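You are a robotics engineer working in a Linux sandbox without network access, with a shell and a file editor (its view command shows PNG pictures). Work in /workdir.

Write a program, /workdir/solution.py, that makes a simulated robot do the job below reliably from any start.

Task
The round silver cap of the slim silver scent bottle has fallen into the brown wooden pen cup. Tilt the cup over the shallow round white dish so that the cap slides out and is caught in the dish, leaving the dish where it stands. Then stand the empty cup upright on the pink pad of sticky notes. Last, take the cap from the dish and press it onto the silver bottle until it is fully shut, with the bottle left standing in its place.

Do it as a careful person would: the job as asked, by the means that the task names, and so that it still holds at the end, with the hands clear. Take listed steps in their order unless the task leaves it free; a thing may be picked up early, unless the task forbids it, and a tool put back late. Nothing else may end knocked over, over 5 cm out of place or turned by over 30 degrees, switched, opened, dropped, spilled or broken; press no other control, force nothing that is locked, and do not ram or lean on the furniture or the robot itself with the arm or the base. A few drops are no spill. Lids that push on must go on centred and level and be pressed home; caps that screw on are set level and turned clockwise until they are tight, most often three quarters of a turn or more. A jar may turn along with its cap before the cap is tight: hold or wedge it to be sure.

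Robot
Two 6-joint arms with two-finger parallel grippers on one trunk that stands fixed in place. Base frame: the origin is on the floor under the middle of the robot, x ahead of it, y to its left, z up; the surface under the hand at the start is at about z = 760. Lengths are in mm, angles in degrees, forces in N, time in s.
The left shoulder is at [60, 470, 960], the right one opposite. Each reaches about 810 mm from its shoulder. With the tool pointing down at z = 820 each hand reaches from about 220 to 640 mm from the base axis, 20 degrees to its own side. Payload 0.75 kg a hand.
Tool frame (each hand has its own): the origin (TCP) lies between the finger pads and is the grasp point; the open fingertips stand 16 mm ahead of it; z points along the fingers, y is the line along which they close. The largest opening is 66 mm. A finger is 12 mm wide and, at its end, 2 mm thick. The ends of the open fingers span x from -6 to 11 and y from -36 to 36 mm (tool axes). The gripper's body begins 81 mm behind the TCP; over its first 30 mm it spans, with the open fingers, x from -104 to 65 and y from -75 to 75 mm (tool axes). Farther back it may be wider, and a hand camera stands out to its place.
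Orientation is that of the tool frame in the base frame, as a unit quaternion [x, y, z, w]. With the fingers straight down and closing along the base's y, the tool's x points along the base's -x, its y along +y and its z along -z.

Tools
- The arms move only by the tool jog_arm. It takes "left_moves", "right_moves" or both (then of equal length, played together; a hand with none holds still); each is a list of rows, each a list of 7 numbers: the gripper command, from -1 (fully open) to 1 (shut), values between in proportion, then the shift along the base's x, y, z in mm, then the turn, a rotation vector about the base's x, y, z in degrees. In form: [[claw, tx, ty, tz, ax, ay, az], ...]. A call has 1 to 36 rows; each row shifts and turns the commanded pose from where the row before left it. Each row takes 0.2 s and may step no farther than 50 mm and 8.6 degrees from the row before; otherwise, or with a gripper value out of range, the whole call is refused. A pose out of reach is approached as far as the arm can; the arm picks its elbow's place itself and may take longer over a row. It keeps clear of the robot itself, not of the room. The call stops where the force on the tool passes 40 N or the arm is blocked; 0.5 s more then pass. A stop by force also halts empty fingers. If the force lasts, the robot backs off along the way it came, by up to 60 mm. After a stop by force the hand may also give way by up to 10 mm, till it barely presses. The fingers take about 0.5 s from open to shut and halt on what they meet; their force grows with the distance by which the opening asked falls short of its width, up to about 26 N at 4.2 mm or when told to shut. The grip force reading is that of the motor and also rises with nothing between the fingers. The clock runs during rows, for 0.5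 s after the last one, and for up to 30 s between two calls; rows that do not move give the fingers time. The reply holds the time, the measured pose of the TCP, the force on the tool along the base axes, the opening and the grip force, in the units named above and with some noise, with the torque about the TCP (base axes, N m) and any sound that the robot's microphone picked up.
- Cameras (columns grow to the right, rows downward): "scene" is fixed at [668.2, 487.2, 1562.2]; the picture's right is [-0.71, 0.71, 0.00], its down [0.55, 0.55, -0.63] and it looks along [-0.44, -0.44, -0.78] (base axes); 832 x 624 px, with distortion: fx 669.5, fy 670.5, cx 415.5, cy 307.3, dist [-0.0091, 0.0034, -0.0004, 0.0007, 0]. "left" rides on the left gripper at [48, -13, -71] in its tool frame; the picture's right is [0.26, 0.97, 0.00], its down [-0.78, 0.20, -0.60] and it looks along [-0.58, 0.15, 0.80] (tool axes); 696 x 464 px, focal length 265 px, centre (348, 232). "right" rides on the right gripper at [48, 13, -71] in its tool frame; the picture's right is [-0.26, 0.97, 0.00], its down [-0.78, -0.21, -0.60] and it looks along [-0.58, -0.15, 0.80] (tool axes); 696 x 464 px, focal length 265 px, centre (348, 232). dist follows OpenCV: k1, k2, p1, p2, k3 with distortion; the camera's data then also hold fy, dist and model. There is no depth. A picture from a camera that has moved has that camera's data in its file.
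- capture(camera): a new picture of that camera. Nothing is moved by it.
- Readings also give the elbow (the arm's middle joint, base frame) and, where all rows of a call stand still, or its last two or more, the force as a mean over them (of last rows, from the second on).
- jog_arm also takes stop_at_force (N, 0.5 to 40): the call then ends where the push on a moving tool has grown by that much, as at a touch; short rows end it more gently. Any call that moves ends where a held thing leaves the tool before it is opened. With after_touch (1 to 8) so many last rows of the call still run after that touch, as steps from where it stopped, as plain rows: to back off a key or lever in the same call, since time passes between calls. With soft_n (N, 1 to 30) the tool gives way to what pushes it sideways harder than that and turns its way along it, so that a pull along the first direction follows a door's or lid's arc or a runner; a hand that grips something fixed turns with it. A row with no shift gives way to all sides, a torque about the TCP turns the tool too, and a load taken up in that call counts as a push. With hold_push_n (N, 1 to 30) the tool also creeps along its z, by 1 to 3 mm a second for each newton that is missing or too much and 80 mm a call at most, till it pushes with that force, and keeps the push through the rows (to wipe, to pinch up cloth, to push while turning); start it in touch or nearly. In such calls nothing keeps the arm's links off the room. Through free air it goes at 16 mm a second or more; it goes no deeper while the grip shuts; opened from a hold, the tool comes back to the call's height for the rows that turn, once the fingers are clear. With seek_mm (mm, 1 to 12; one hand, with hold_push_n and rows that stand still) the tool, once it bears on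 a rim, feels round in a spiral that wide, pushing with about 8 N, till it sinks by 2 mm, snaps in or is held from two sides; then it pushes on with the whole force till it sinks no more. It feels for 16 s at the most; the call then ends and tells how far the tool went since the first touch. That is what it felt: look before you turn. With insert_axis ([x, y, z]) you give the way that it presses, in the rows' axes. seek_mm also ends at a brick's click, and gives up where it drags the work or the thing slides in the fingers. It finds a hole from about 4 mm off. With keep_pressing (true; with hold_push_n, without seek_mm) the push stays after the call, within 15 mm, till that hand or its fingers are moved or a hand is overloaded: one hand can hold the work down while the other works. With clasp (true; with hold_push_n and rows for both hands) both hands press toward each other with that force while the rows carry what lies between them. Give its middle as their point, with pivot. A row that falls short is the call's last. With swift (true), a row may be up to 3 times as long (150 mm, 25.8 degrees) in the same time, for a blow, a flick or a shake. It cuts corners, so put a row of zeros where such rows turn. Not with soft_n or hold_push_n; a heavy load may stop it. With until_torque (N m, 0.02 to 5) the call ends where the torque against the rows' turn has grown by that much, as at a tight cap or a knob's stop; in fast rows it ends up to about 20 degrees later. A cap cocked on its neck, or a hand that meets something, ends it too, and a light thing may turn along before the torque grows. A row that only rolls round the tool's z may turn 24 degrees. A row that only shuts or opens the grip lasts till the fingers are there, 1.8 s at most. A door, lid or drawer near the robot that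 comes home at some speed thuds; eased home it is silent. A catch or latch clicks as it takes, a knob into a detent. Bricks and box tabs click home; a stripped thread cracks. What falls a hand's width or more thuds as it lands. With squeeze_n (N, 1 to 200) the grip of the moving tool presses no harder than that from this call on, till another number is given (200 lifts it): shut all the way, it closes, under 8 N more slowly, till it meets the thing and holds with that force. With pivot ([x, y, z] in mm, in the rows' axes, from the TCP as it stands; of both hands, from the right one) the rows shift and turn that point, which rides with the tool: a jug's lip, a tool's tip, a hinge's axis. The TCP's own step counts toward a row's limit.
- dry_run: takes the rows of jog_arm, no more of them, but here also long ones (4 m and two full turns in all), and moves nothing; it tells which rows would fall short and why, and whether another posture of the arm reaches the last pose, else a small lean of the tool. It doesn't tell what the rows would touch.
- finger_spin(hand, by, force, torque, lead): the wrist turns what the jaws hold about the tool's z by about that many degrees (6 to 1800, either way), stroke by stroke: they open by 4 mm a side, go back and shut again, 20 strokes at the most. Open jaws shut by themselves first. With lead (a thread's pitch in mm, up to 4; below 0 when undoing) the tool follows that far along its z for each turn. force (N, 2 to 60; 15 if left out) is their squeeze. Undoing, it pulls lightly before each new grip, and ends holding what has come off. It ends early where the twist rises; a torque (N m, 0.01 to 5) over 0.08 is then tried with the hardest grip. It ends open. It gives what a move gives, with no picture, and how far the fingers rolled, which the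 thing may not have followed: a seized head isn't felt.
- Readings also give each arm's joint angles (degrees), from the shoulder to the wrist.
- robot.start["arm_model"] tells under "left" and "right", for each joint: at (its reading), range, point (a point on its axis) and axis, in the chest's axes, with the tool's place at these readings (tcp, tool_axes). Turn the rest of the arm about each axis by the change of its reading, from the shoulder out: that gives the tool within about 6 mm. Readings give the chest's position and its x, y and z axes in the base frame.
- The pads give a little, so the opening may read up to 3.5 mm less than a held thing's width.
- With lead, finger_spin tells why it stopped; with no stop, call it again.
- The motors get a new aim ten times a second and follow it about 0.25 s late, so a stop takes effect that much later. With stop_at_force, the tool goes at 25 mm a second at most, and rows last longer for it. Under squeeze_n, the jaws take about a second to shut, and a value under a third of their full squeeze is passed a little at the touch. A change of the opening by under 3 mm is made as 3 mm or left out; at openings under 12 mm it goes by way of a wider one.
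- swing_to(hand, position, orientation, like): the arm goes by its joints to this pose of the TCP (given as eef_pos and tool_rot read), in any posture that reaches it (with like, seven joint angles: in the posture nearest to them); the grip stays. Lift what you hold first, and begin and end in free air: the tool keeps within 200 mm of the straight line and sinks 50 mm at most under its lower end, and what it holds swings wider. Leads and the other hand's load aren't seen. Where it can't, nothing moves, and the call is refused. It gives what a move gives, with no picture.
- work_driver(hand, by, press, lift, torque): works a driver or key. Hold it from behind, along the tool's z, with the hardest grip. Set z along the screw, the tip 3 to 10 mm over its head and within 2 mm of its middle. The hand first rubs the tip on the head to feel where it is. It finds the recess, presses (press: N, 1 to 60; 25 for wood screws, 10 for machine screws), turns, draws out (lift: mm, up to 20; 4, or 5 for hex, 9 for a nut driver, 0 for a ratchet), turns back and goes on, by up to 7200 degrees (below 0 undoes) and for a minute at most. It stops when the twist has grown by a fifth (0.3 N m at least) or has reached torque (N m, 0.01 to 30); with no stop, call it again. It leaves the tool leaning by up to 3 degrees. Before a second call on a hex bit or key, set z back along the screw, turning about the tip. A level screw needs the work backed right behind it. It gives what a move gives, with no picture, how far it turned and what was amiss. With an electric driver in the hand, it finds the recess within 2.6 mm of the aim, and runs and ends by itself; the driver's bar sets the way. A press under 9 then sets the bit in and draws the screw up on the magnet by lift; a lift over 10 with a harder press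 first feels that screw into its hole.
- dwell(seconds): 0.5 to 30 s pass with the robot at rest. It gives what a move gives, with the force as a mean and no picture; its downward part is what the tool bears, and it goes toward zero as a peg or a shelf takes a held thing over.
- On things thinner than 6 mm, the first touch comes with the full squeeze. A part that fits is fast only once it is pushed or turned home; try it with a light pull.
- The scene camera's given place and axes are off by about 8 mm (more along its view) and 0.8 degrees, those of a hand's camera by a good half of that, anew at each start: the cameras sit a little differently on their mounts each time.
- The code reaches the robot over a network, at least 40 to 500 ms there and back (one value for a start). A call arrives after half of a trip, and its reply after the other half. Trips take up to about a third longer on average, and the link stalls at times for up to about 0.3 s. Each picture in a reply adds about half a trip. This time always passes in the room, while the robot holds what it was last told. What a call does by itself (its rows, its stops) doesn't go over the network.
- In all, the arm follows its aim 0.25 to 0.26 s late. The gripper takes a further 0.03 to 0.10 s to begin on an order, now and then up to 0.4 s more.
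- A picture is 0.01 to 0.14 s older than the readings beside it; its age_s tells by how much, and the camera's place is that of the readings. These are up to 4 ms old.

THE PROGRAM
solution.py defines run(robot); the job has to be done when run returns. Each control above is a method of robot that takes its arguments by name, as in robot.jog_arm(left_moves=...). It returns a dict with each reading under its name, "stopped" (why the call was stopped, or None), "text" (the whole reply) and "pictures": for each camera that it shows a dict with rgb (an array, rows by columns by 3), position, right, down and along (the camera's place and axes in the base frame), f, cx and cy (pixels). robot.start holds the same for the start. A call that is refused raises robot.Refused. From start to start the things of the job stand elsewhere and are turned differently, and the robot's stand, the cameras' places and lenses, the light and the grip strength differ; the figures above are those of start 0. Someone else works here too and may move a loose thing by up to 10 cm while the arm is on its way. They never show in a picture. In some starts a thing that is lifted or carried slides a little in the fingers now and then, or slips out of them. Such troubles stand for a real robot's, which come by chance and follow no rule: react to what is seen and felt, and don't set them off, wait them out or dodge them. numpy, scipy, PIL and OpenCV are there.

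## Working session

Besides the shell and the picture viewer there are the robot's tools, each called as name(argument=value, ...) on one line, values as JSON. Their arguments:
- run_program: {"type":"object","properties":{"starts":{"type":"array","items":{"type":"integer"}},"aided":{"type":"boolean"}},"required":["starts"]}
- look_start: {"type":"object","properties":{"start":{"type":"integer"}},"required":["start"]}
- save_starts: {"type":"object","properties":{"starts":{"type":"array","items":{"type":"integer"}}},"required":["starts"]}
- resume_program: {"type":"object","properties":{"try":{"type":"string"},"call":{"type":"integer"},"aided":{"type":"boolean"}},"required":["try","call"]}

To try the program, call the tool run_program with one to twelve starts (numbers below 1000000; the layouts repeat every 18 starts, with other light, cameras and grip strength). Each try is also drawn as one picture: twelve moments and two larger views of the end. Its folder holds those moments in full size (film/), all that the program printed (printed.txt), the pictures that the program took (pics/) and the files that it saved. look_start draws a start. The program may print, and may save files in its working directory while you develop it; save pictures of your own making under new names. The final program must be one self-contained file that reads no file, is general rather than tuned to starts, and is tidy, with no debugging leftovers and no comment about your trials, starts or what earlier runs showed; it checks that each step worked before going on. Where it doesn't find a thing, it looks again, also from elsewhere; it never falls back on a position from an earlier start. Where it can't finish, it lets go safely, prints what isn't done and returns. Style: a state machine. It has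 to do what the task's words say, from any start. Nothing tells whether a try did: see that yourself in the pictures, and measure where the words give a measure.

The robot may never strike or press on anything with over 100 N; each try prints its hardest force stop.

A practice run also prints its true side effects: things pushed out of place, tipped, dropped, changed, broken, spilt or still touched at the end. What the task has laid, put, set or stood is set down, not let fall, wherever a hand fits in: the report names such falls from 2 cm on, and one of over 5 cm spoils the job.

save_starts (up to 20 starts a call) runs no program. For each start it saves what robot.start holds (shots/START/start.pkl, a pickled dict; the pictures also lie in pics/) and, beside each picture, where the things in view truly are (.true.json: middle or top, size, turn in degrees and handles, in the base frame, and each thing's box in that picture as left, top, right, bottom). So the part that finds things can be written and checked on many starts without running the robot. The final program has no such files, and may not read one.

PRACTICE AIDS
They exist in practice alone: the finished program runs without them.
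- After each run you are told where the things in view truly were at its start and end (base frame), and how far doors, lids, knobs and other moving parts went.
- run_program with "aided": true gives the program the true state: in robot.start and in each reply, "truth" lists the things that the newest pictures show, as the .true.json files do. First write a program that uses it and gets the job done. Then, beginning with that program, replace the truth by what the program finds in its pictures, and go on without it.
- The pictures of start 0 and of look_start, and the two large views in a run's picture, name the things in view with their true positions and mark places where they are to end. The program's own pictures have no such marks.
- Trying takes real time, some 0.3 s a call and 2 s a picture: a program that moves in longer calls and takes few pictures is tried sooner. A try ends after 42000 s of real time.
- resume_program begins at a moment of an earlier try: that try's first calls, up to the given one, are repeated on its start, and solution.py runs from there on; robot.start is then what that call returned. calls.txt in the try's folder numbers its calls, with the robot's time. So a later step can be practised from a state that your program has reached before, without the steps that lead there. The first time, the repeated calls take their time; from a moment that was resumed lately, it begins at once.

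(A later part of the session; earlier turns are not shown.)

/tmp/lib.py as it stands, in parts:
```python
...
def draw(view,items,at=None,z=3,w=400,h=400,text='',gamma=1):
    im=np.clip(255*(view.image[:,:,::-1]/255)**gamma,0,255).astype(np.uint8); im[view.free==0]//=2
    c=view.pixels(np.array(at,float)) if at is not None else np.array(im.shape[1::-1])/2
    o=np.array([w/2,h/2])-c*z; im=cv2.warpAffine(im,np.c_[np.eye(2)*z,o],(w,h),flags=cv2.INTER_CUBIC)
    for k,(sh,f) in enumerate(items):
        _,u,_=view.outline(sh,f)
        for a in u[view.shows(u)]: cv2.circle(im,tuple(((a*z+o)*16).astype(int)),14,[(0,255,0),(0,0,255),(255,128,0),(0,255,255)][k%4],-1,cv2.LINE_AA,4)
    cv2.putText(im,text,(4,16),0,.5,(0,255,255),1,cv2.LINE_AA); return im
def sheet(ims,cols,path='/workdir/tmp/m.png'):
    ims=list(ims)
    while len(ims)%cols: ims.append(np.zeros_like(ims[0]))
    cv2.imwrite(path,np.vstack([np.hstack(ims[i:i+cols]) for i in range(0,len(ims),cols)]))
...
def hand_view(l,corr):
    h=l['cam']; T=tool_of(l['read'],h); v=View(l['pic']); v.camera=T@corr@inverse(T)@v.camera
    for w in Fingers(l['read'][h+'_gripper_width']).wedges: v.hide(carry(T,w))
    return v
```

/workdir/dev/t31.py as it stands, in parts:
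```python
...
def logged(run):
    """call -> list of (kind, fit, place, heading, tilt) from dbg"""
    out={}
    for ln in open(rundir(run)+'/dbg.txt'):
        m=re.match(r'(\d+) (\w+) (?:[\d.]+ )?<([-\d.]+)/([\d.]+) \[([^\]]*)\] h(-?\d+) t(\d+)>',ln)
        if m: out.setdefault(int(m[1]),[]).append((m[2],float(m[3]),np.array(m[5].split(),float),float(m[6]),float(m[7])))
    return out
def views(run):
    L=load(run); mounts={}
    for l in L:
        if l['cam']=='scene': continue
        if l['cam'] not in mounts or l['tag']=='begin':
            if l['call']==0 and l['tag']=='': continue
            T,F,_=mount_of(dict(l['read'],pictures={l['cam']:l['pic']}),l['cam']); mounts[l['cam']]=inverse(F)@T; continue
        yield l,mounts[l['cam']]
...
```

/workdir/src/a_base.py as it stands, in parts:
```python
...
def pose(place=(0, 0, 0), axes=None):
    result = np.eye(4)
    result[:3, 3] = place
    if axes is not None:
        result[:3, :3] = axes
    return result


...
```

```bash
cd /workdir/dev; python3 sm.py 41_41 41_50 41_25 41_23 41_62; for s in 61 63; do grep -v REFUSED ../runs/041_start$s/dbg.txt | sed -n '/TEST DROP/,$p' | head -14 | cut -c1-210; done; grep -v REFUSED ../runs/041_start62/dbg.txt | sed -n '/TEST DROP/,$p' | head -70 | cut -c1-170
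```

```text
041_start41: [l e95. s9 p31] TAKE_CUP@10 (cup1.00 load1.25) [l e71. s4 p-6] SLID16/49@30 (load0.65) !!Setback in reach_dish: the cup is not made out in the fingers. RECOVER@30 [l e71. s4 p-6] SLID28/61@35 (load0.91) [l e72. s1 p82] (load0.98) [r e81. s3 p41] MOVED['cup'] [r e77. s3 p41] TAKE_CUP@56 (cup1.12 load1.19) [r e115. s4 p-17] (load1.32) POUR@72 SLID5/2@87 (load1.26) g0.97 [r e89. s1 p43] SLID7/92@91 (load1.27) [r e93. s-1 p35] (load1.00) [l e111. s8 p35] TAKE_CUP@110 (cup0.94 load1.11) [l e100. s11 p36] (load1.30) STAND_CUP@126 (load1.12 pad0.48 stood1.26) FIND_CAP@138 [r e93. s42 p85] (dish0.85 cap0.61) [r e84. s3 p88] TAKE_CAP@145 (cap0.67 load0.82) [r e125. s49 p1] (load0.82 bottle0.37) POST_WATCHER@176 [l e63. s12 p40] (post0.52) (load0.77 bottle0.84) HOOK_CAP@182 (load0.69 bottle0.65 cross0.41) hk0.4 [ 3. 5. 119.] t16 b0 (load0.76 bottle0.76 cross0.46) HOOK_CAP@212 (load0.73 bottle0.60 cross0.49) hk-0.2 [ 4. 5. 118.] t16 b0 (load0.77 bottle0.77 cross0.45) HOOK_CAP@240 (load0.73 bottle0.72 cross0.37) hk0.7 [ 2. 4. 119.] t16 b0 (load0.76 bottle0.74 cross0.42) HOOK_CAP@266 (load0.65 bottle0.67 cross0.46) hk-6.2 [ 3. 4. 112.] t16 b1 [r e77. s47 p78] PRESS_CAP@300 <snap@322> (capped0.84)

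041_start50: [l e128. s8 p35] TAKE_CUP@10 (cup1.11 load1.23) [l e104. s4 p-10] SLID8/47@29 (load1.22) [l e102. s4 p-16] SLID5/3@31 (load1.21) POUR@32 (load1.23) g0.93 [l e138. s11 p43] (load1.27) STAND_CUP@53 (load1.16 pad1.06 stood1.23) FIND_CAP@66 [l e72. s42 p85] (dish0.93 cap0.87) [l e74. s1 p86] TAKE_CAP@72 (cap0.88 load0.71) LAY_CAP@88 [l e89. s6 p64] (load0.87 dish0.81) FIND_CAP@99 [l e90. s31 p72] (dish0.97 cap0.79) [l e57. s2 p77] TAKE_CAP@103 (cap0.75 load0.81) [l e79. s50 p-0] (load0.76 bottle0.52) POST_WATCHER@123 [r e135. s26 p40] (post0.58) (load0.83 bottle0.93 cross0.57) HOOK_CAP@132 (load0.65 bottle0.73 cross0.65) hk-5.9 [ -2. -4. 114.] t17 b2 [r e84. s47 p78] PRESS_CAP@180 <snap@200> (capped0.85)

041_start25: [l e147. s8 p35] TAKE_CUP@10 (cup1.11 load1.32) [l e120. s4 p-10] (load1.30) POUR@29 (load1.34) g0.98 [l e138. s11 p34] (load1.25) STAND_CUP@51 <pped@59> (load1.24 pad1.16 stood1.16) FIND_CAP@62 [l e102. s42 p85] (dish0.94 cap0.95) [l e122. s1 p46] TAKE_CAP@68 (cap0.91 load0.94) LAY_CAP@79 [l e123. s3 p45] !!Setback in lay_cap: the left arm fell short of its aim. RECOVER@82 LAY_CAP@86 [l e123. s3 p45] (load0.80 dish0.83) FIND_CAP@98 [l e102. s42 p85] (dish0.97 cap0.71) [l e102. s41 p85] (dish0.97 cap0.74) [l e79. s2 p77] TAKE_CAP@106 (cap0.47 load0.66) [l e89. s31 p11] (load0.65 bottle0.77) POST_WATCHER@121 [r e123. s22 p40] (post0.47) (load0.63 bottle0.60 cross0.50) HOOK_CAP@129 SLID2/7@154 (load0.66 bottle0.68 cross0.54) hk-6.3 [ -1. -4. 112.] t15 b1 [r e76. s46 p70] PRESS_CAP@168 <snap@193> (capped0.79)

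041_start23: [l e96. s8 p31] TAKE_CUP@10 (cup1.12 load1.15) [l e71. s4 p-7] (load1.16) POUR@31 <thud@40> (load1.16) g0.96 [l e122. s11 p31] SLID6/50@52 (load1.14) [l e121. s11 p34] (load1.17) STAND_CUP@55 SLID5/3@58 (load1.17 pad0.73 stood1.22) FIND_CAP@64 [r e96. s42 p85] (dish0.77 cap0.52) [r e104. s2 p69] TAKE_CAP@71 (cap0.39 load0.67) [r e114. s55 p24] (load0.63 bottle0.75) POST_WATCHER@96 [l e65. s24 p40] (post0.54) (load0.71 bottle0.72 cross0.38) HOOK_CAP@103 (load0.71 bottle0.76 cross0.39) hk-5.4 [ 2. 5. 112.] t22 b1 <snap@139> [r e74. s47 p78] PRESS_CAP@145 (capped0.80)

041_start62: [l e101. s12 p31] TAKE_CUP@10 (cup1.15 load1.22) [l e95. s4 p-6] (load1.22) POUR@30 (load1.23) g0.87 [l e134. s11 p30] SLID12/5@50 (load1.27) [l e133. s11 p35] (load1.28) STAND_CUP@53 (load1.18 pad0.60 stood1.27) FIND_CAP@63 [l e80. s31 p72] (dish0.92 cap0.54) [l e78. s41 p72] (dish0.87 cap0.34) [l e71. s0 p66] TAKE_CAP@71 (cap0.31) [l e89. s5 p34] TAKE_CAP@76 SLID22/180@90 (cap0.33 load0.87) LAY_CAP@90 [l e62. s8 p68] !!Setback in lay_cap: the cap has slipped out of the fingers. RECOVER@96 FIND_CAP@100 [l e80. s31 p72] (dish0.97) [l e71. s37 p72] (dish0.90) SEARCH_TABLE@104 [l e76. s27 p58] (cap0.20) [l e60. s39 p58] (cap0.91) [l e59. s-0 p59] TAKE_CAP@112 (cap0.86 load0.83) LAY_CAP@123 [l e69. s3 p45] SLID23/45@126 (load0.71 dish0.95) FIND_CAP@139 [l e79. s31 p72] (dish0.96 cap0.60) [l e78. s7 p37] TAKE_CAP@145 (cap0.22) !!Setback in take_cap: the cap is not where it was. RECOVER@150 FIND_CAP@156 [l e79. s31 p72] (dish0.72 cap0.51) [l e72. s39 p72] (dish0.79 cap0.55) [l e80. s1 p54] TAKE_CAP@162 (cap0.27) !!Setback in take_cap: the cap is not where it was. RECOVER@165 FIND_CAP@169 [l e79. s31 p72] (dish0.67 cap0.48) [l e71. s39 p72] (dish0.78 cap0.54) [l e80. s1 p55] TAKE_CAP@175 (cap0.34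) !!Setback in take_cap: the cap is not where it was. RECOVER@182 FIND_CAP@186 [l e79. s31 p72] (dish0.72 cap0.52) [l e71. s39 p72] (dish0.78 cap0.38) [l e71. s2 p66] TAKE_CAP@192 (cap0.23) !!Setback in take_cap: the cap is not where it was. RECOVER@193 FIND_CAP@197 [l e79. s31 p72] (dish0.72 cap0.51) [l e71. s39 p72] (dish0.83 cap0.59) [l e78. s0 p57] TAKE_CAP@203 (cap0.33) !!Setback in take_cap: the cap is not where it was. RECOVER@211 FIND_CAP@215 [l e79. s31 p72] (dish0.74 cap0.52) [l e72. s34 p72] (dish0.87 cap0.61) [l e80. s1 p55] TAKE_CAP@221 (cap0.25) [l e55. s-0 p74] TAKE_CAP@224 (cap0.27) !!Setback in take_cap: the left arm cannot make a straight move. RECOVER@225 FIND_CAP@229 [l e79. s31 p72] (dish0.64 cap0.54) [l e71. s39 p72] (dish0.85 cap0.56) [l e73. s1 p61] TAKE_CAP@235 (cap0.41) !!Setback in take_cap: the left arm cannot make a straight move. RECOVER@236 FIND_CAP@240 [l e79. s31 p72] (dish0.73 cap0.52) [l e71. s39 p72] (dish0.80 cap0.54) [l e73. s-0 p62] TAKE_CAP@246 (cap0.36) !!Setback in take_cap: the cap is not where it was. RECOVER@252 FIND_CAP@256 [l e79. s31 p72] (dish0.71 cap0.51) [l e71. s39 p72] (dish0.81 cap0.38) !!Giving up: reach_cap has been tried too often. !!Not done: pressing the cap home on the bottle

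TEST DROP [348. 302. 861.]
27 plan left [  64.   38.  120. -118.   89.   -8.] spare 4 pitch -10  | 
31 load <0.73/0.70 [401.2 243.  886.2] h-38 t84> [-16.7  -1.5 -46.1] [126.6  48.1  -9.2] 64.00 | cup [442.0, 230.0, 876.0] t51
Setback in reach_dish: the cup is not made out in the fingers.
-- recover 31 45.1
-- survey 33 53.7
34 moved [] | cup [277.0, 472.0, 1052.0] t34 dish [375.0, 143.0, 772.0] t0 pad [361.0, 501.0, 765.0] t0 bottle [456.0, -53.0, 819.0] t0
-- reach_dish 34 53.7
34 plan left [  64.   38.  120. -118.   89.   -8.] spare 4 pitch -10  | 
36 load <0.97/0.89 [397.1 247.2 879.8] h-37 t79> [-15.4  -2.  -48.5] [125.2  41.5  -8.5] 63.40 | cup [440.0, 231.0, 870.0] t51
-- reach_dish 36 60.0
36 plan left [ 18.  27. 117.  79.  71.  11.] spare 12 pitch 22  | 
Setback in reach_dish: the left arm has no free way.
-- recover 36 60.0
TEST DROP [458. 410. 804.]
48 plan left [  3.  21. 141. -62. -44.  20.] spare 11 pitch 35 heading=-51 lean=0 | 
50 load <0.73/0.70 [434.3 435.9 848.7] h-55 t78> [-17.1  -0.5 -53. ] [123.8  51.2  -6. ] 64.40 | cup [456.0, 411.0, 813.0] t0
Setback in reach_pad: the cup is not made out in the fingers.
-- recover 50 107.0
-- survey 54 120.3
55 moved [] | cup [268.0, 474.0, 1063.0] t38 dish [361.0, -25.0, 772.0] t0 pad [424.0, 334.0, 765.0] t0 bottle [476.0, -137.0, 819.0] t0 cap [363.0, -10.0, 780.0] t90
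-- reach_pad 55 120.3
55 plan left [  3.  21. 141. -62. -44.  20.] spare 11 pitch 35 heading=-51 lean=0 | 
59 load <0.75/0.69 [431.2 434.7 851.9] h-55 t77> [-17.2  -0.8 -52.5] [123.9  51.3  -6. ] 64.40 | cup [453.0, 410.0, 816.0] t1
Setback in reach_pad: the cup is not made out in the fingers.
-- recover 59 129.9
-- survey 63 141.8
64 moved [] | cup [268.0, 475.0, 1059.0] t38 dish [361.0, -25.0, 772.0] t0 pad [424.0, 334.0, 765.0] t0 bottle [476.0, -137.0, 819.0] t0 cap [363.0, -10.0, 780.0] t90
TEST DROP [588.  69. 886.]
94 plan left [  51.   52.   62.  -23.   59. -104.] spare 8 pitch 68 heading=15 dip=15 | 
Setback in lay_cap: the cap has slipped out of the fingers.
-- recover 96 197.4
-- survey 99 209.1
100 moved [] | cup [502.0, 356.0, 822.0] t0 dish [498.0, 70.0, 772.0] t0 pad [496.0, 363.0, 765.0] t0 bottle [436.0, -60.0, 819.0] t0 cap [587.0, 78.0, 779.0] t180
-- find_cap 100 209.1
100 plan left [42. 36. 80. -0. 46. -0.] spare 31 pitch 72  | 
102 dish <0.97/0.55 [496.6  68.1 762.1] h-132 t2> | dish [498.0, 70.0, 772.0] t0
102 cap 0.48 False False | cap [587.0, 78.0, 779.0] t180
102 plan left [42. 41. 71. -0. 50. -0.] spare 37 pitch 72  | 
104 dish <0.90/0.65 [499.3  69.5 761.8] h-135 t2> | dish [498.0, 70.0, 772.0] t0
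104 cap 0.29 False False | cap [587.0, 78.0, 779.0] t180
-- search_table 104 219.0
106 stray [601.8  81.7 773. ] 0.75 | 
106 plan left [36. 42. 76. -0. 30. -0.] spare 27 pitch 58  | 
108 cap 0.80 <0.20/0.93 [656.9  78.2 777.6] h-80 t91> 1.00 | cap [587.0, 78.0, 779.0] t180
108 plan left [35. 50. 60. -0. 38. -0.] spare 39 pitch 58  | 
110 cap 0.85 <0.91/0.98 [585.4  76.5 797.8] h44 t177> 1.26 | cap [587.0, 78.0, 779.0] t180
-- reach_cap 110 239.3
110 plan left [ 39.  56.  59. -12.  36.  16.] spare -0 pitch 59 opening=35 | 
-- take_cap 112 246.8
113 cap <0.90/1.00 [585.1  73.7 800.1] h44 t177> 1.65 | cap [587.0, 78.0, 779.0] t180
113 other <0.90/1.00 [585.1  73.7 800.1] h44 t177> 1.65 | 
115 cap <0.90/1.00 [584.9  73.7 799.8] h39 t177> 1.63 | cap [587.0, 78.0, 779.0] t180
117 cap <0.90/1.00 [584.5  73.6 799.5] h34 t177> 1.65 | cap [587.0, 78.0, 779.0] t180
119 cap <0.86/1.00 [584.4  73.5 799.5] h34 t177> 1.59 | cap [587.0, 78.0, 779.0] t180
123 load <0.83/0.64 [585.9  72.5 829.6] h42 t176> [-1.2  0.1  0.2] [-0.8 -0.2  0.5] 23.70 | cap [588.0, 77.0, 810.0] t180
-- reach_bottle 123 260.0
-- lay_cap 123 260.0
123 plan left [ 56.  54.  69. -55.  55. -75.] spare 3 pitch 45 heading=15 dip=15 | 
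126 load <0.89/0.60 [488.7  68.4 870.3] h6 t153> [ 23.4  -4.2 -15.2] [ -4.5 -45.    0.7] 23.10 | cap [501.0, 74.0, 835.0] t108
126 dish <1.07/0.43 [496.9  67.6 763.4] h-49 t2> | dish [498.0, 70.0, 772.0] t0
133 load <0.76/0.58 [478.1  61.2 814.6] h16 t105> [ 0.3 -0.4 -0.8] [-0.6 -0.7 -0.1] 23.10 | cap [515.0, 77.0, 808.0] t149
133 dish <0.97/0.59 [496.3  65.4 763.7] h-109 t3> | dish [498.0, 70.0, 772.0] t0
136 load <0.71/0.58 [478.1  60.6 803.1] h13 t105> [0.8 0.5 0.1] [ 1.7 -0.2  0.5] 23.10 | cap [515.0, 75.0, 797.0] t149
136 dish <0.95/0.51 [495.9  64.8 763.7] h-110 t3> | dish [498.0, 70.0, 772.0] t0
137 down [-16.7  -5.5  32.1] [-6.5, 8.2, 10.5] | cup [502.0, 356.0, 822.0] t0 pad [496.0, 363.0, 765.0] t0 cap [516.0, 76.0, 791.0] t149
-- find_cap 139 316.9
139 plan left [42. 37. 79. -0. 46. -0.] spare 31 pitch 72  | 
141 dish <0.96/0.77 [499.9  67.  762.4] h-137 t2> | dish [500.0, 69.0, 772.0] t0
141 cap 0.89 <0.60/1.00 [520.2  73.3 764.6] h124 t5> 1.36 | cap [521.0, 75.0, 790.0] t161
-- reach_cap 141 323.0
141 plan left [ 54.  50.  78. 108. -47. -62.] spare 7 pitch 37 opening=42 | 
-- take_cap 145 336.2
146 cap <0.44/1.00 [543.1  75.5 762.5] h117 t6> 1.42 | cap [521.0, 75.0, 790.0] t161
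146 other <0.42/1.00 [541.6  76.7 761.9] h77 t3> 1.40 | 
148 cap <0.32/1.00 [538.   76.7 764.5] h140 t7> 0.83 | cap [521.0, 75.0, 790.0] t161
150 cap <0.22/1.00 [537.5  77.5 764. ] h127 t5> 0.58 | cap [521.0, 75.0, 790.0] t161
Setback in take_cap: the cap is not where it was.
-- recover 150 342.7
-- survey 155 356.2
156 moved [] | cup [502.0, 356.0, 822.0] t0 dish [500.0, 69.0, 772.0] t0 pad [496.0, 363.0, 765.0] t0 bottle [436.0, -60.0, 819.0] t0 cap [521.0, 75.0, 790.0] t161
-- find_cap 156 356.2
156 plan left [42. 37. 79. -0. 46. -0.] spare 31 pitch 72  | 
158 dish <0.72/0.77 [498.6  66.6 762.5] h-131 t2> | dish [500.0, 69.0, 772.0] t0
158 cap 0.91 <0.51/1.00 [517.6  74.1 767.5] h142 t6> 1.28 | cap [521.0, 75.0, 790.0] t161
158 plan left [40. 41. 72. -0. 49. -0.] spare 39 pitch 72  | 
160 dish <0.79/0.74 [500.4  69.  761. ] h-123 t3> | dish [500.0, 69.0, 772.0] t0
160 cap 0.84 <0.55/1.00 [515.7  85.2 786. ] h-61 t85> 1.01 | cap [521.0, 75.0, 790.0] t161
-- reach_cap 160 367.1
160 plan left [ 43.  45.  80. -17.  20.  -7.] spare 1 pitch 54 opening=35 | 
-- take_cap 162 376.7
163 cap <0.27/1.00 [521.9  83.9 770.9] h-61 t76> 1.01 | cap [521.0, 75.0, 790.0] t161
163 other <0.34/1.00 [540.9  61.6 788.1] h142 t102> 1.02 | 
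165 cap <0.28/1.00 [524.2  80.6 770.6] h-62 t75> 0.59 | cap [521.0, 75.0, 790.0] t161
Setback in take_cap: the cap is not where it was.
-- recover 165 380.6
-- survey 168 391.1
169 moved [] | cup [502.0, 356.0, 822.0] t0 dish [500.0, 69.0, 772.0] t0 pad [496.0, 363.0, 765.0] t0 bottle [436.0, -60.0, 819.0] t0 cap [521.0, 75.0, 790.0] t161
```

View /workdir/runs/041_start62/film.png

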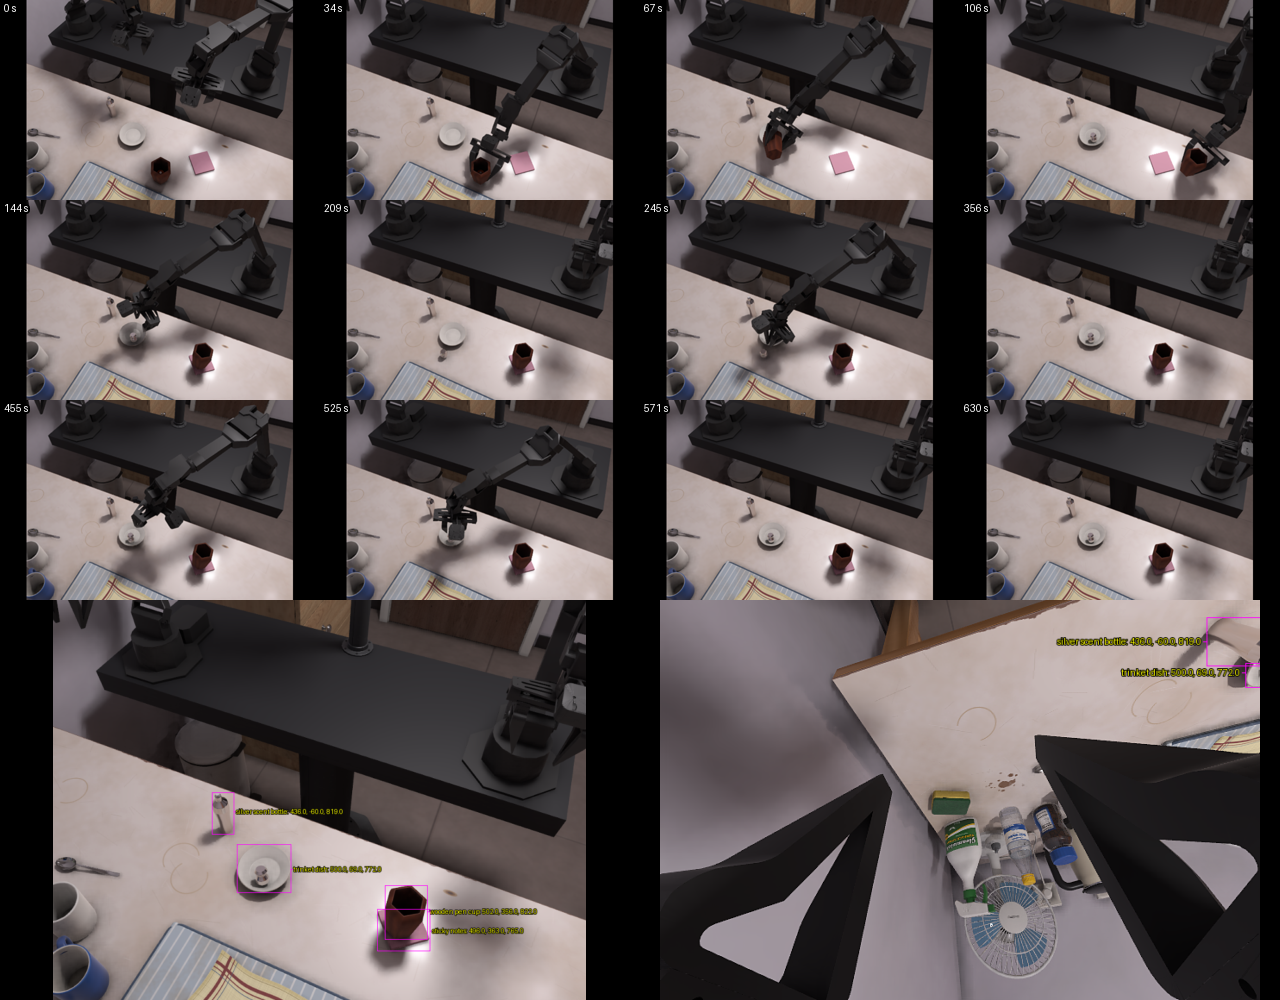

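```bash
cd /workdir/dev; grep -v REFUSED ../runs/041_start41/dbg.txt | sed -n '/reach_dish/,/take_cup/p' | head -32 | cut -c1-190; grep -v REFUSED ../runs/041_start41/dbg.txt | sed -n '/reach_bottle/,/level_cap/p' | grep -v " load " | cut -c1-200 | tr -s ' '; grep -B6 -A2 "fell short" ../runs/041_start25/dbg.txt | cut -c1-200; cat > t51.py <<'E'
from t31 import *
import h
ims=[]
for a in sys.argv[1:]:
  run,calls=a.split(':'); calls=eval('['+calls+']'); lg=logged(run)
  for l,m in views(run):
    if l['call'] in calls:
        v=hand_view(l,m); items=[]
        for k,fit,p,hd,t in lg.get(l['call'],[]):
            sh=dict(load=CAP if l['read'][l['cam']+'_gripper_width']<40 else CUP,bottle=BOTTLE,capped=CAPPED,cap=CAP).get(k)
            if sh: items.append((sh,pose(p,aim(hd,t-90))))
        ims.append(draw(v,items,None,.86,600,400,f"{run} {l['call']}",gamma=.7))
sheet(ims,3)
E
python3 t51.py 41_41:30,35 41_62:123,126,133,146
```

```text
-- reach_dish 25 39.9
25 plan left [ 57.  57.  71. 154.  47.  10.] spare 4 pitch -6  | 
30 load <0.65/0.65 [ 314.5 -232.8  859.7] h92 t67> [-4.9  3.1 15.5] [ 35.7 -37.9  49.1] 58.90 | cup [335.0, -200.0, 889.0] t85
Setback in reach_dish: the cup is not made out in the fingers.
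-- recover 30 51.4
-- survey 32 63.1
33 moved [] | cup [270.0, 463.0, 1097.0] t28 dish [406.0, -117.0, 772.0] t0 pad [458.0, 144.0, 765.0] t0 bottle [514.0, -184.0, 819.0] t0 cap [276.0, 471.0, 1071.0] t31
-- reach_dish 33 63.1
33 plan left [ 57.  57.  71. 154.  47.  10.] spare 4 pitch -6  | 
35 load <0.91/0.26 [ 329.4 -234.2  849.9] h109 t83> [-27.9  -1.5  27.4] [ 31.3 -60.5  60.6] 56.60 | cup [326.0, -181.0, 864.0] t87
-- put_cup_down 35 72.1
35 plan left [ 62.  43.  72.  -9.  66. -66.] spare 1 pitch 82 heading=-132 lean=0 | 
37 load <1.09/0.32 [303.8 123.7 811.2] h-12 t4> [ 2.3 -0.3  0.1] [-0.  -1.   1.7] 56.30 | cup [307.0, 132.0, 863.0] t13
38 moved [] | cup [307.0, 132.0, 863.0] t13 dish [406.0, -117.0, 772.0] t0 pad [458.0, 144.0, 765.0] t0 bottle [514.0, -184.0, 819.0] t0 cap [308.0, 137.0, 836.0] t13
39 load <1.08/0.32 [303.7 123.3 811.1] h-7 t4> [-0.4  0.1  0. ] [-0.1 -0.3 -0.2] 56.30 | cup [307.0, 132.0, 863.0] t13
43 load <0.98/0.34 [340.   38.8 782.9] h44 t1> [-1.3  0.2 -0.8] [-0.1 -0.8 -0.3] 56.30 | cup [341.0, 50.0, 835.0] t10
45 load <1.00/0.34 [341.5  38.8 770.1] h-152 t0> [0.6 0.7 0.1] [-0.2  0.4  0. ] 56.30 | cup [342.0, 49.0, 822.0] t9
46 down [-0.3 -3.3  0.1] [-2.0, 4.9, 4.3] | cup [339.0, 47.0, 814.0] t3 pad [458.0, 144.0, 765.0] t0 cap [344.0, 54.0, 788.0] t3
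-- reach_cup 48 103.9
48 plan right [  48.   47.   81.   69.   41. -104.] spare 3 pitch 41  | 
53 find cup <1.01/1.00 [343.7  48.2 757.3] h172 t1> <0.53/1.00 [351.6  51.8 760.1] h143 t1> | 
53 moved ['cup'] | cup [338.0, 48.0, 812.0] t0 dish [406.0, -117.0, 772.0] t0 pad [458.0, 144.0, 765.0] t0 bottle [514.0, -184.0, 819.0] t0 cap [344.0, 57.0, 787.0] t0
-- reach_cup 53 122.6
53 plan right [  48.   49.   77.   63.   50. -106.] spare 3 pitch 41  | 
56 moved [] | cup [338.0, 48.0, 812.0] t0 dish [406.0, -117.0, 772.0] t0 pad [458.0, 144.0, 765.0] t0 bottle [514.0, -184.0, 819.0] t0 cap [344.0, 57.0, 787.0] t0
-- take_cup 56 127.2
-- reach_dish 69 142.9
69 plan right [ 34.  41. 115. 141.  88.   5.] spare 4 pitch -17  | 
71 load <1.32/0.50 [350.  -12.6 874.4] h-57 t48> [-3.9 -0.6 -1.3] [-0.3 -3.   0.7] 55.40 | cup [354.0, -29.0, 905.0] t44
72 moved [] | cup [354.0, -30.0, 905.0] t44 dish [406.0, -117.0, 772.0] t0 pad [458.0, 144.0, 765.0] t0 bottle [514.0, -184.0, 819.0] t0 cap [352.0, -17.0, 880.0] t44
-- pour 72 148.6
76 tilt 90 | cup [363.0, -31.0, 847.0] t87 cap [350.0, -12.0, 834.0] t93 dish [406.0, -117.0, 772.0] t0
-- reach_bottle 170 350.3
170 plan right [ 33. 33. 125. 0. -67. -1.] spare 49 pitch 1 heading=33 | 
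174 bottle <0.37/0.82 [ 532.5 -162.2 750.9] h17 t3> | [-52. -55. 112.] t19 b0
176 bottle <0.79/0.46 [ 516.7 -190.5 769.3] h-62 t6> [-29.6 -12.3 30.5] | [-24. -6. 148.] t20 b0
-- post_watcher 176 368.3
176 plan left [ 50. 46. 63. 35. 28. -45.] spare 12 pitch 40 | 
179 post <0.52/1.00 [ 515.2 -192. 761.2] h-158 t4> | 
-- bring_cap_over 179 379.6
181 bottle <0.84/0.51 [ 520.3 -190.7 772.5] h-69 t6> [-17.7 -30.3 19.1] | [ -9. -26. 140.] t18 b0
-- hook_cap 182 383.9
190 bottle <0.65/0.42 [ 518.7 -188.2 769.8] h-75 t6> [ 7. 2.2 15.6] | [ 12. 8. 134.] t17 b0
191 cross <0.49/0.73 [ 513.2 -187.3 894.6] h48 t14> <0.58/1.00 [ 515.4 -192.2 761.3] h-162 t4> -1.63 [ 8.4 3. 15.6] | [ 12. 8. 134.] t17 b0
198 bottle <0.65/0.57 [ 519.3 -191.2 769.6] h-75 t6> [-0.3 2.1 7.5] | [ 5. 7. 126.] t17 b0
199 cross <0.41/0.72 [ 505.6 -186.8 885.5] h39 t12> <0.56/0.97 [ 515.7 -192.8 761.4] h-166 t4> -1.33 [0.9 2.7 7.5] | [ 5. 7. 126.] t17 b0
 0.5,0.1,11.0(0) -0.4,0.3,10.2(0) -0.2,0.3,8.7(0) -0.3,1.5,7.5(0) 0.5,1.7,5.9(0) -0.0,1.7,4.7(0) 0.3,1.7,2.5(0) 0.3,1.2,0.9(0) 0.2,0.9,-0.3(0) 0.1,0.7,-0.3(2) 0.4,0.5,-0.4(3) 0.0,0.4,-0.5(4)
209 hooked [-0.4 0.4 0.4] [0. 0. 0.] | [ 3. 5. 119.] t16 b0
-- lift_cap_off 209 412.5
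211 bottle <0.76/0.47 [ 518.1 -189.7 770.4] h-72 t6> [ 3. -1.1 13.2] | [ 8. 4. 132.] t17 b0
212 cross <0.46/0.73 [ 508.8 -190.6 892.2] h48 t14> <0.57/1.00 [ 515.5 -192.3 761.4] h-166 t4> -1.19 [ 4. -0.5 13.2] | [ 8. 4. 132.] t17 b0
-- hook_cap 212 415.4
220 bottle <0.70/0.47 [ 518.2 -189.6 769.9] h-73 t6> [ 4.5 2.7 12.9] | [ 9. 8. 131.] t17 b0
221 cross <0.52/0.73 [ 510.2 -187. 891.9] h49 t14> <0.60/1.00 [ 515.1 -191.6 761.4] h-160 t4> -1.04 [ 5.4 3.2 12.9] | [ 9. 8. 131.] t17 b0
226 bottle <0.60/0.55 [ 519. -190.8 769.7] h-76 t6> [2.6 3.9 7.1] | [ 7. 8. 125.] t17 b0
227 cross <0.49/0.72 [ 509. -186.2 885.8] h46 t13> <0.58/1.00 [ 514.4 -190.2 761.4] h-153 t4> -1.14 [3.7 4.4 7.1] | [ 7. 8. 125.] t17 b0
 0.4,-0.3,10.9(0) 0.3,0.5,9.9(0) 0.6,0.6,8.4(0) 1.5,1.2,7.1(0) 0.5,1.6,6.4(0) 0.3,1.3,4.4(0) -0.7,1.5,2.6(0) -1.0,1.0,2.0(1) -0.3,0.9,0.5(1) -0.9,0.4,0.2(2) -0.6,0.4,0.1(3) -1.1,0.4,0.1(4)
237 hooked [ 0.7 1.2 -0.2] [1.1 0.7 0. ] | [ 4. 5. 118.] t16 b0
-- lift_cap_off 237 440.5
239 bottle <0.77/0.47 [ 518.4 -189.7 770.6] h-73 t6> [ 3.4 -1.6 12.8] | [ 8. 3. 132.] t17 b0
240 cross <0.45/0.72 [ 509.1 -191.9 891.9] h45 t14> <0.56/1.00 [ 514. -189.7 761.4] h-150 t4> -0.70 [ 4. -1.2 12.8] | [ 8. 3. 132.] t17 b0
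-- hook_cap 240 442.9
248 bottle <0.72/0.47 [ 517.9 -190. 769.7] h-72 t6> [ 1.9 2.8 11.7] | [ 6. 8. 130.] t16 b0
249 cross <0.49/0.71 [ 507.6 -186.8 890.2] h49 t12> <0.56/1.00 [ 514. -189.7 761.4] h-149 t4> -0.96 [ 2.8 3.3 11.7] | [ 6. 8. 130.] t16 b0
253 bottle <0.72/0.51 [ 519.8 -190.9 769.8] h-75 t6> [-0.6 0.5 6.8] | [ 5. 5. 125.] t16 b0
254 cross <0.37/0.72 [ 506.1 -189.2 884.6] h31 t12> <0.56/0.95 [ 513.9 -189.6 761.5] h-150 t4> -1.64 [0.8 1.3 6.8] | [ 5. 5. 125.] t16 b0
 -0.8,1.1,14.1(0) 1.1,1.2,11.7(0) 1.2,1.1,9.9(0) 0.6,-0.6,8.1(0) 0.1,0.2,6.8(0) 0.4,0.3,5.9(0) 0.1,0.4,4.9(1) -1.3,0.9,2.9(0) -0.3,0.8,1.0(0) -0.1,0.9,0.7(1) -0.3,0.9,0.7(3) -0.1,0.8,0.6(4)
263 hooked [-1.3 -0.1 0.7] [-1.1 -0.7 0. ] | [ 2. 4. 119.] t16 b0
-- lift_cap_off 263 465.4
265 bottle <0.74/0.42 [ 518. -189.4 770.7] h-73 t6> [ 3. -4.2 15.3] | [ 7. 1. 134.] t17 b0
266 cross <0.42/0.72 [ 507.4 -192.6 894.2] h42 t14> <0.56/1.00 [ 513.9 -189.7 761.4] h-150 t4> -0.67 [ 3.5 -3.9 15.3] | [ 7. 1. 134.] t17 b0
-- hook_cap 266 467.8
273 bottle <0.74/0.46 [ 518. -189.3 769.9] h-75 t6> [ 3.8 3.5 12.3] | [ 8. 9. 131.] t16 b0
274 cross <0.53/0.71 [ 508.7 -184.5 890.7] h46 t12> <0.56/1.00 [ 513.9 -189.6 761.4] h-149 t4> -1.02 [ 4.7 4. 12.3] | [ 8. 9. 131.] t16 b0
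279 bottle <0.67/0.53 [ 519. -191. 769.8] h-77 t6> [0.4 2.4 7.2] | [ 5. 7. 126.] t16 b0
280 cross <0.46/0.70 [ 506.1 -186.6 885.5] h40 t11> <0.54/0.98 [ 513.8 -189.6 761.6] h-150 t4> -1.10 [1.3 2.9 7.2] | [ 5. 7. 126.] t16 b0
 1.7,1.0,12.3(0) 0.7,0.5,10.9(0) 0.8,0.3,10.0(0) 0.2,0.5,9.0(0) 0.2,1.5,7.2(0) -0.1,1.0,6.5(0) 0.3,0.6,3.8(0) 0.1,0.1,3.0(0) -0.4,0.5,1.8(1) -0.2,-0.4,0.0(0) 0.3,-0.1,-1.5(0) 0.2,0.1,-3.3(0)
289 hooked [-0.4 -0.4 -6.2] [0. 0. 0.] | [ 3. 4. 112.] t16 b1
-- level_cap 289 490.4
79 plan left [ 35.  28. 123. -73. -28.  41.] spare 3 pitch 45 heading=285 dip=0 | 
   [REFUSED swing_to it found no way there; nothing moved [ 34.8  17.2   0.  121.6 -38.4  -8.8  67.8] ]
   [REFUSED swing_to it found no way there; nothing moved [ 34.9  18.2   0.  122.  -50.6 -13.2  65.1] ]
   [REFUSED swing_to it found no way there; nothing moved [ 35.1  19.1   0.  122.4 -62.8 -17.7  62.3] ]
   [REFUSED swing_to it found no way there; nothing moved [ 34.6  16.3   0.  121.2 -26.3  -4.3  70.6] ]
   [REFUSED swing_to it found no way there; nothing moved [ 35.4  20.5   0.  122.9 -81.1 -24.4  58.2] ]
Setback in lay_cap: the left arm fell short of its aim.
-- recover 82 168.0
-- survey 85 174.7
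```

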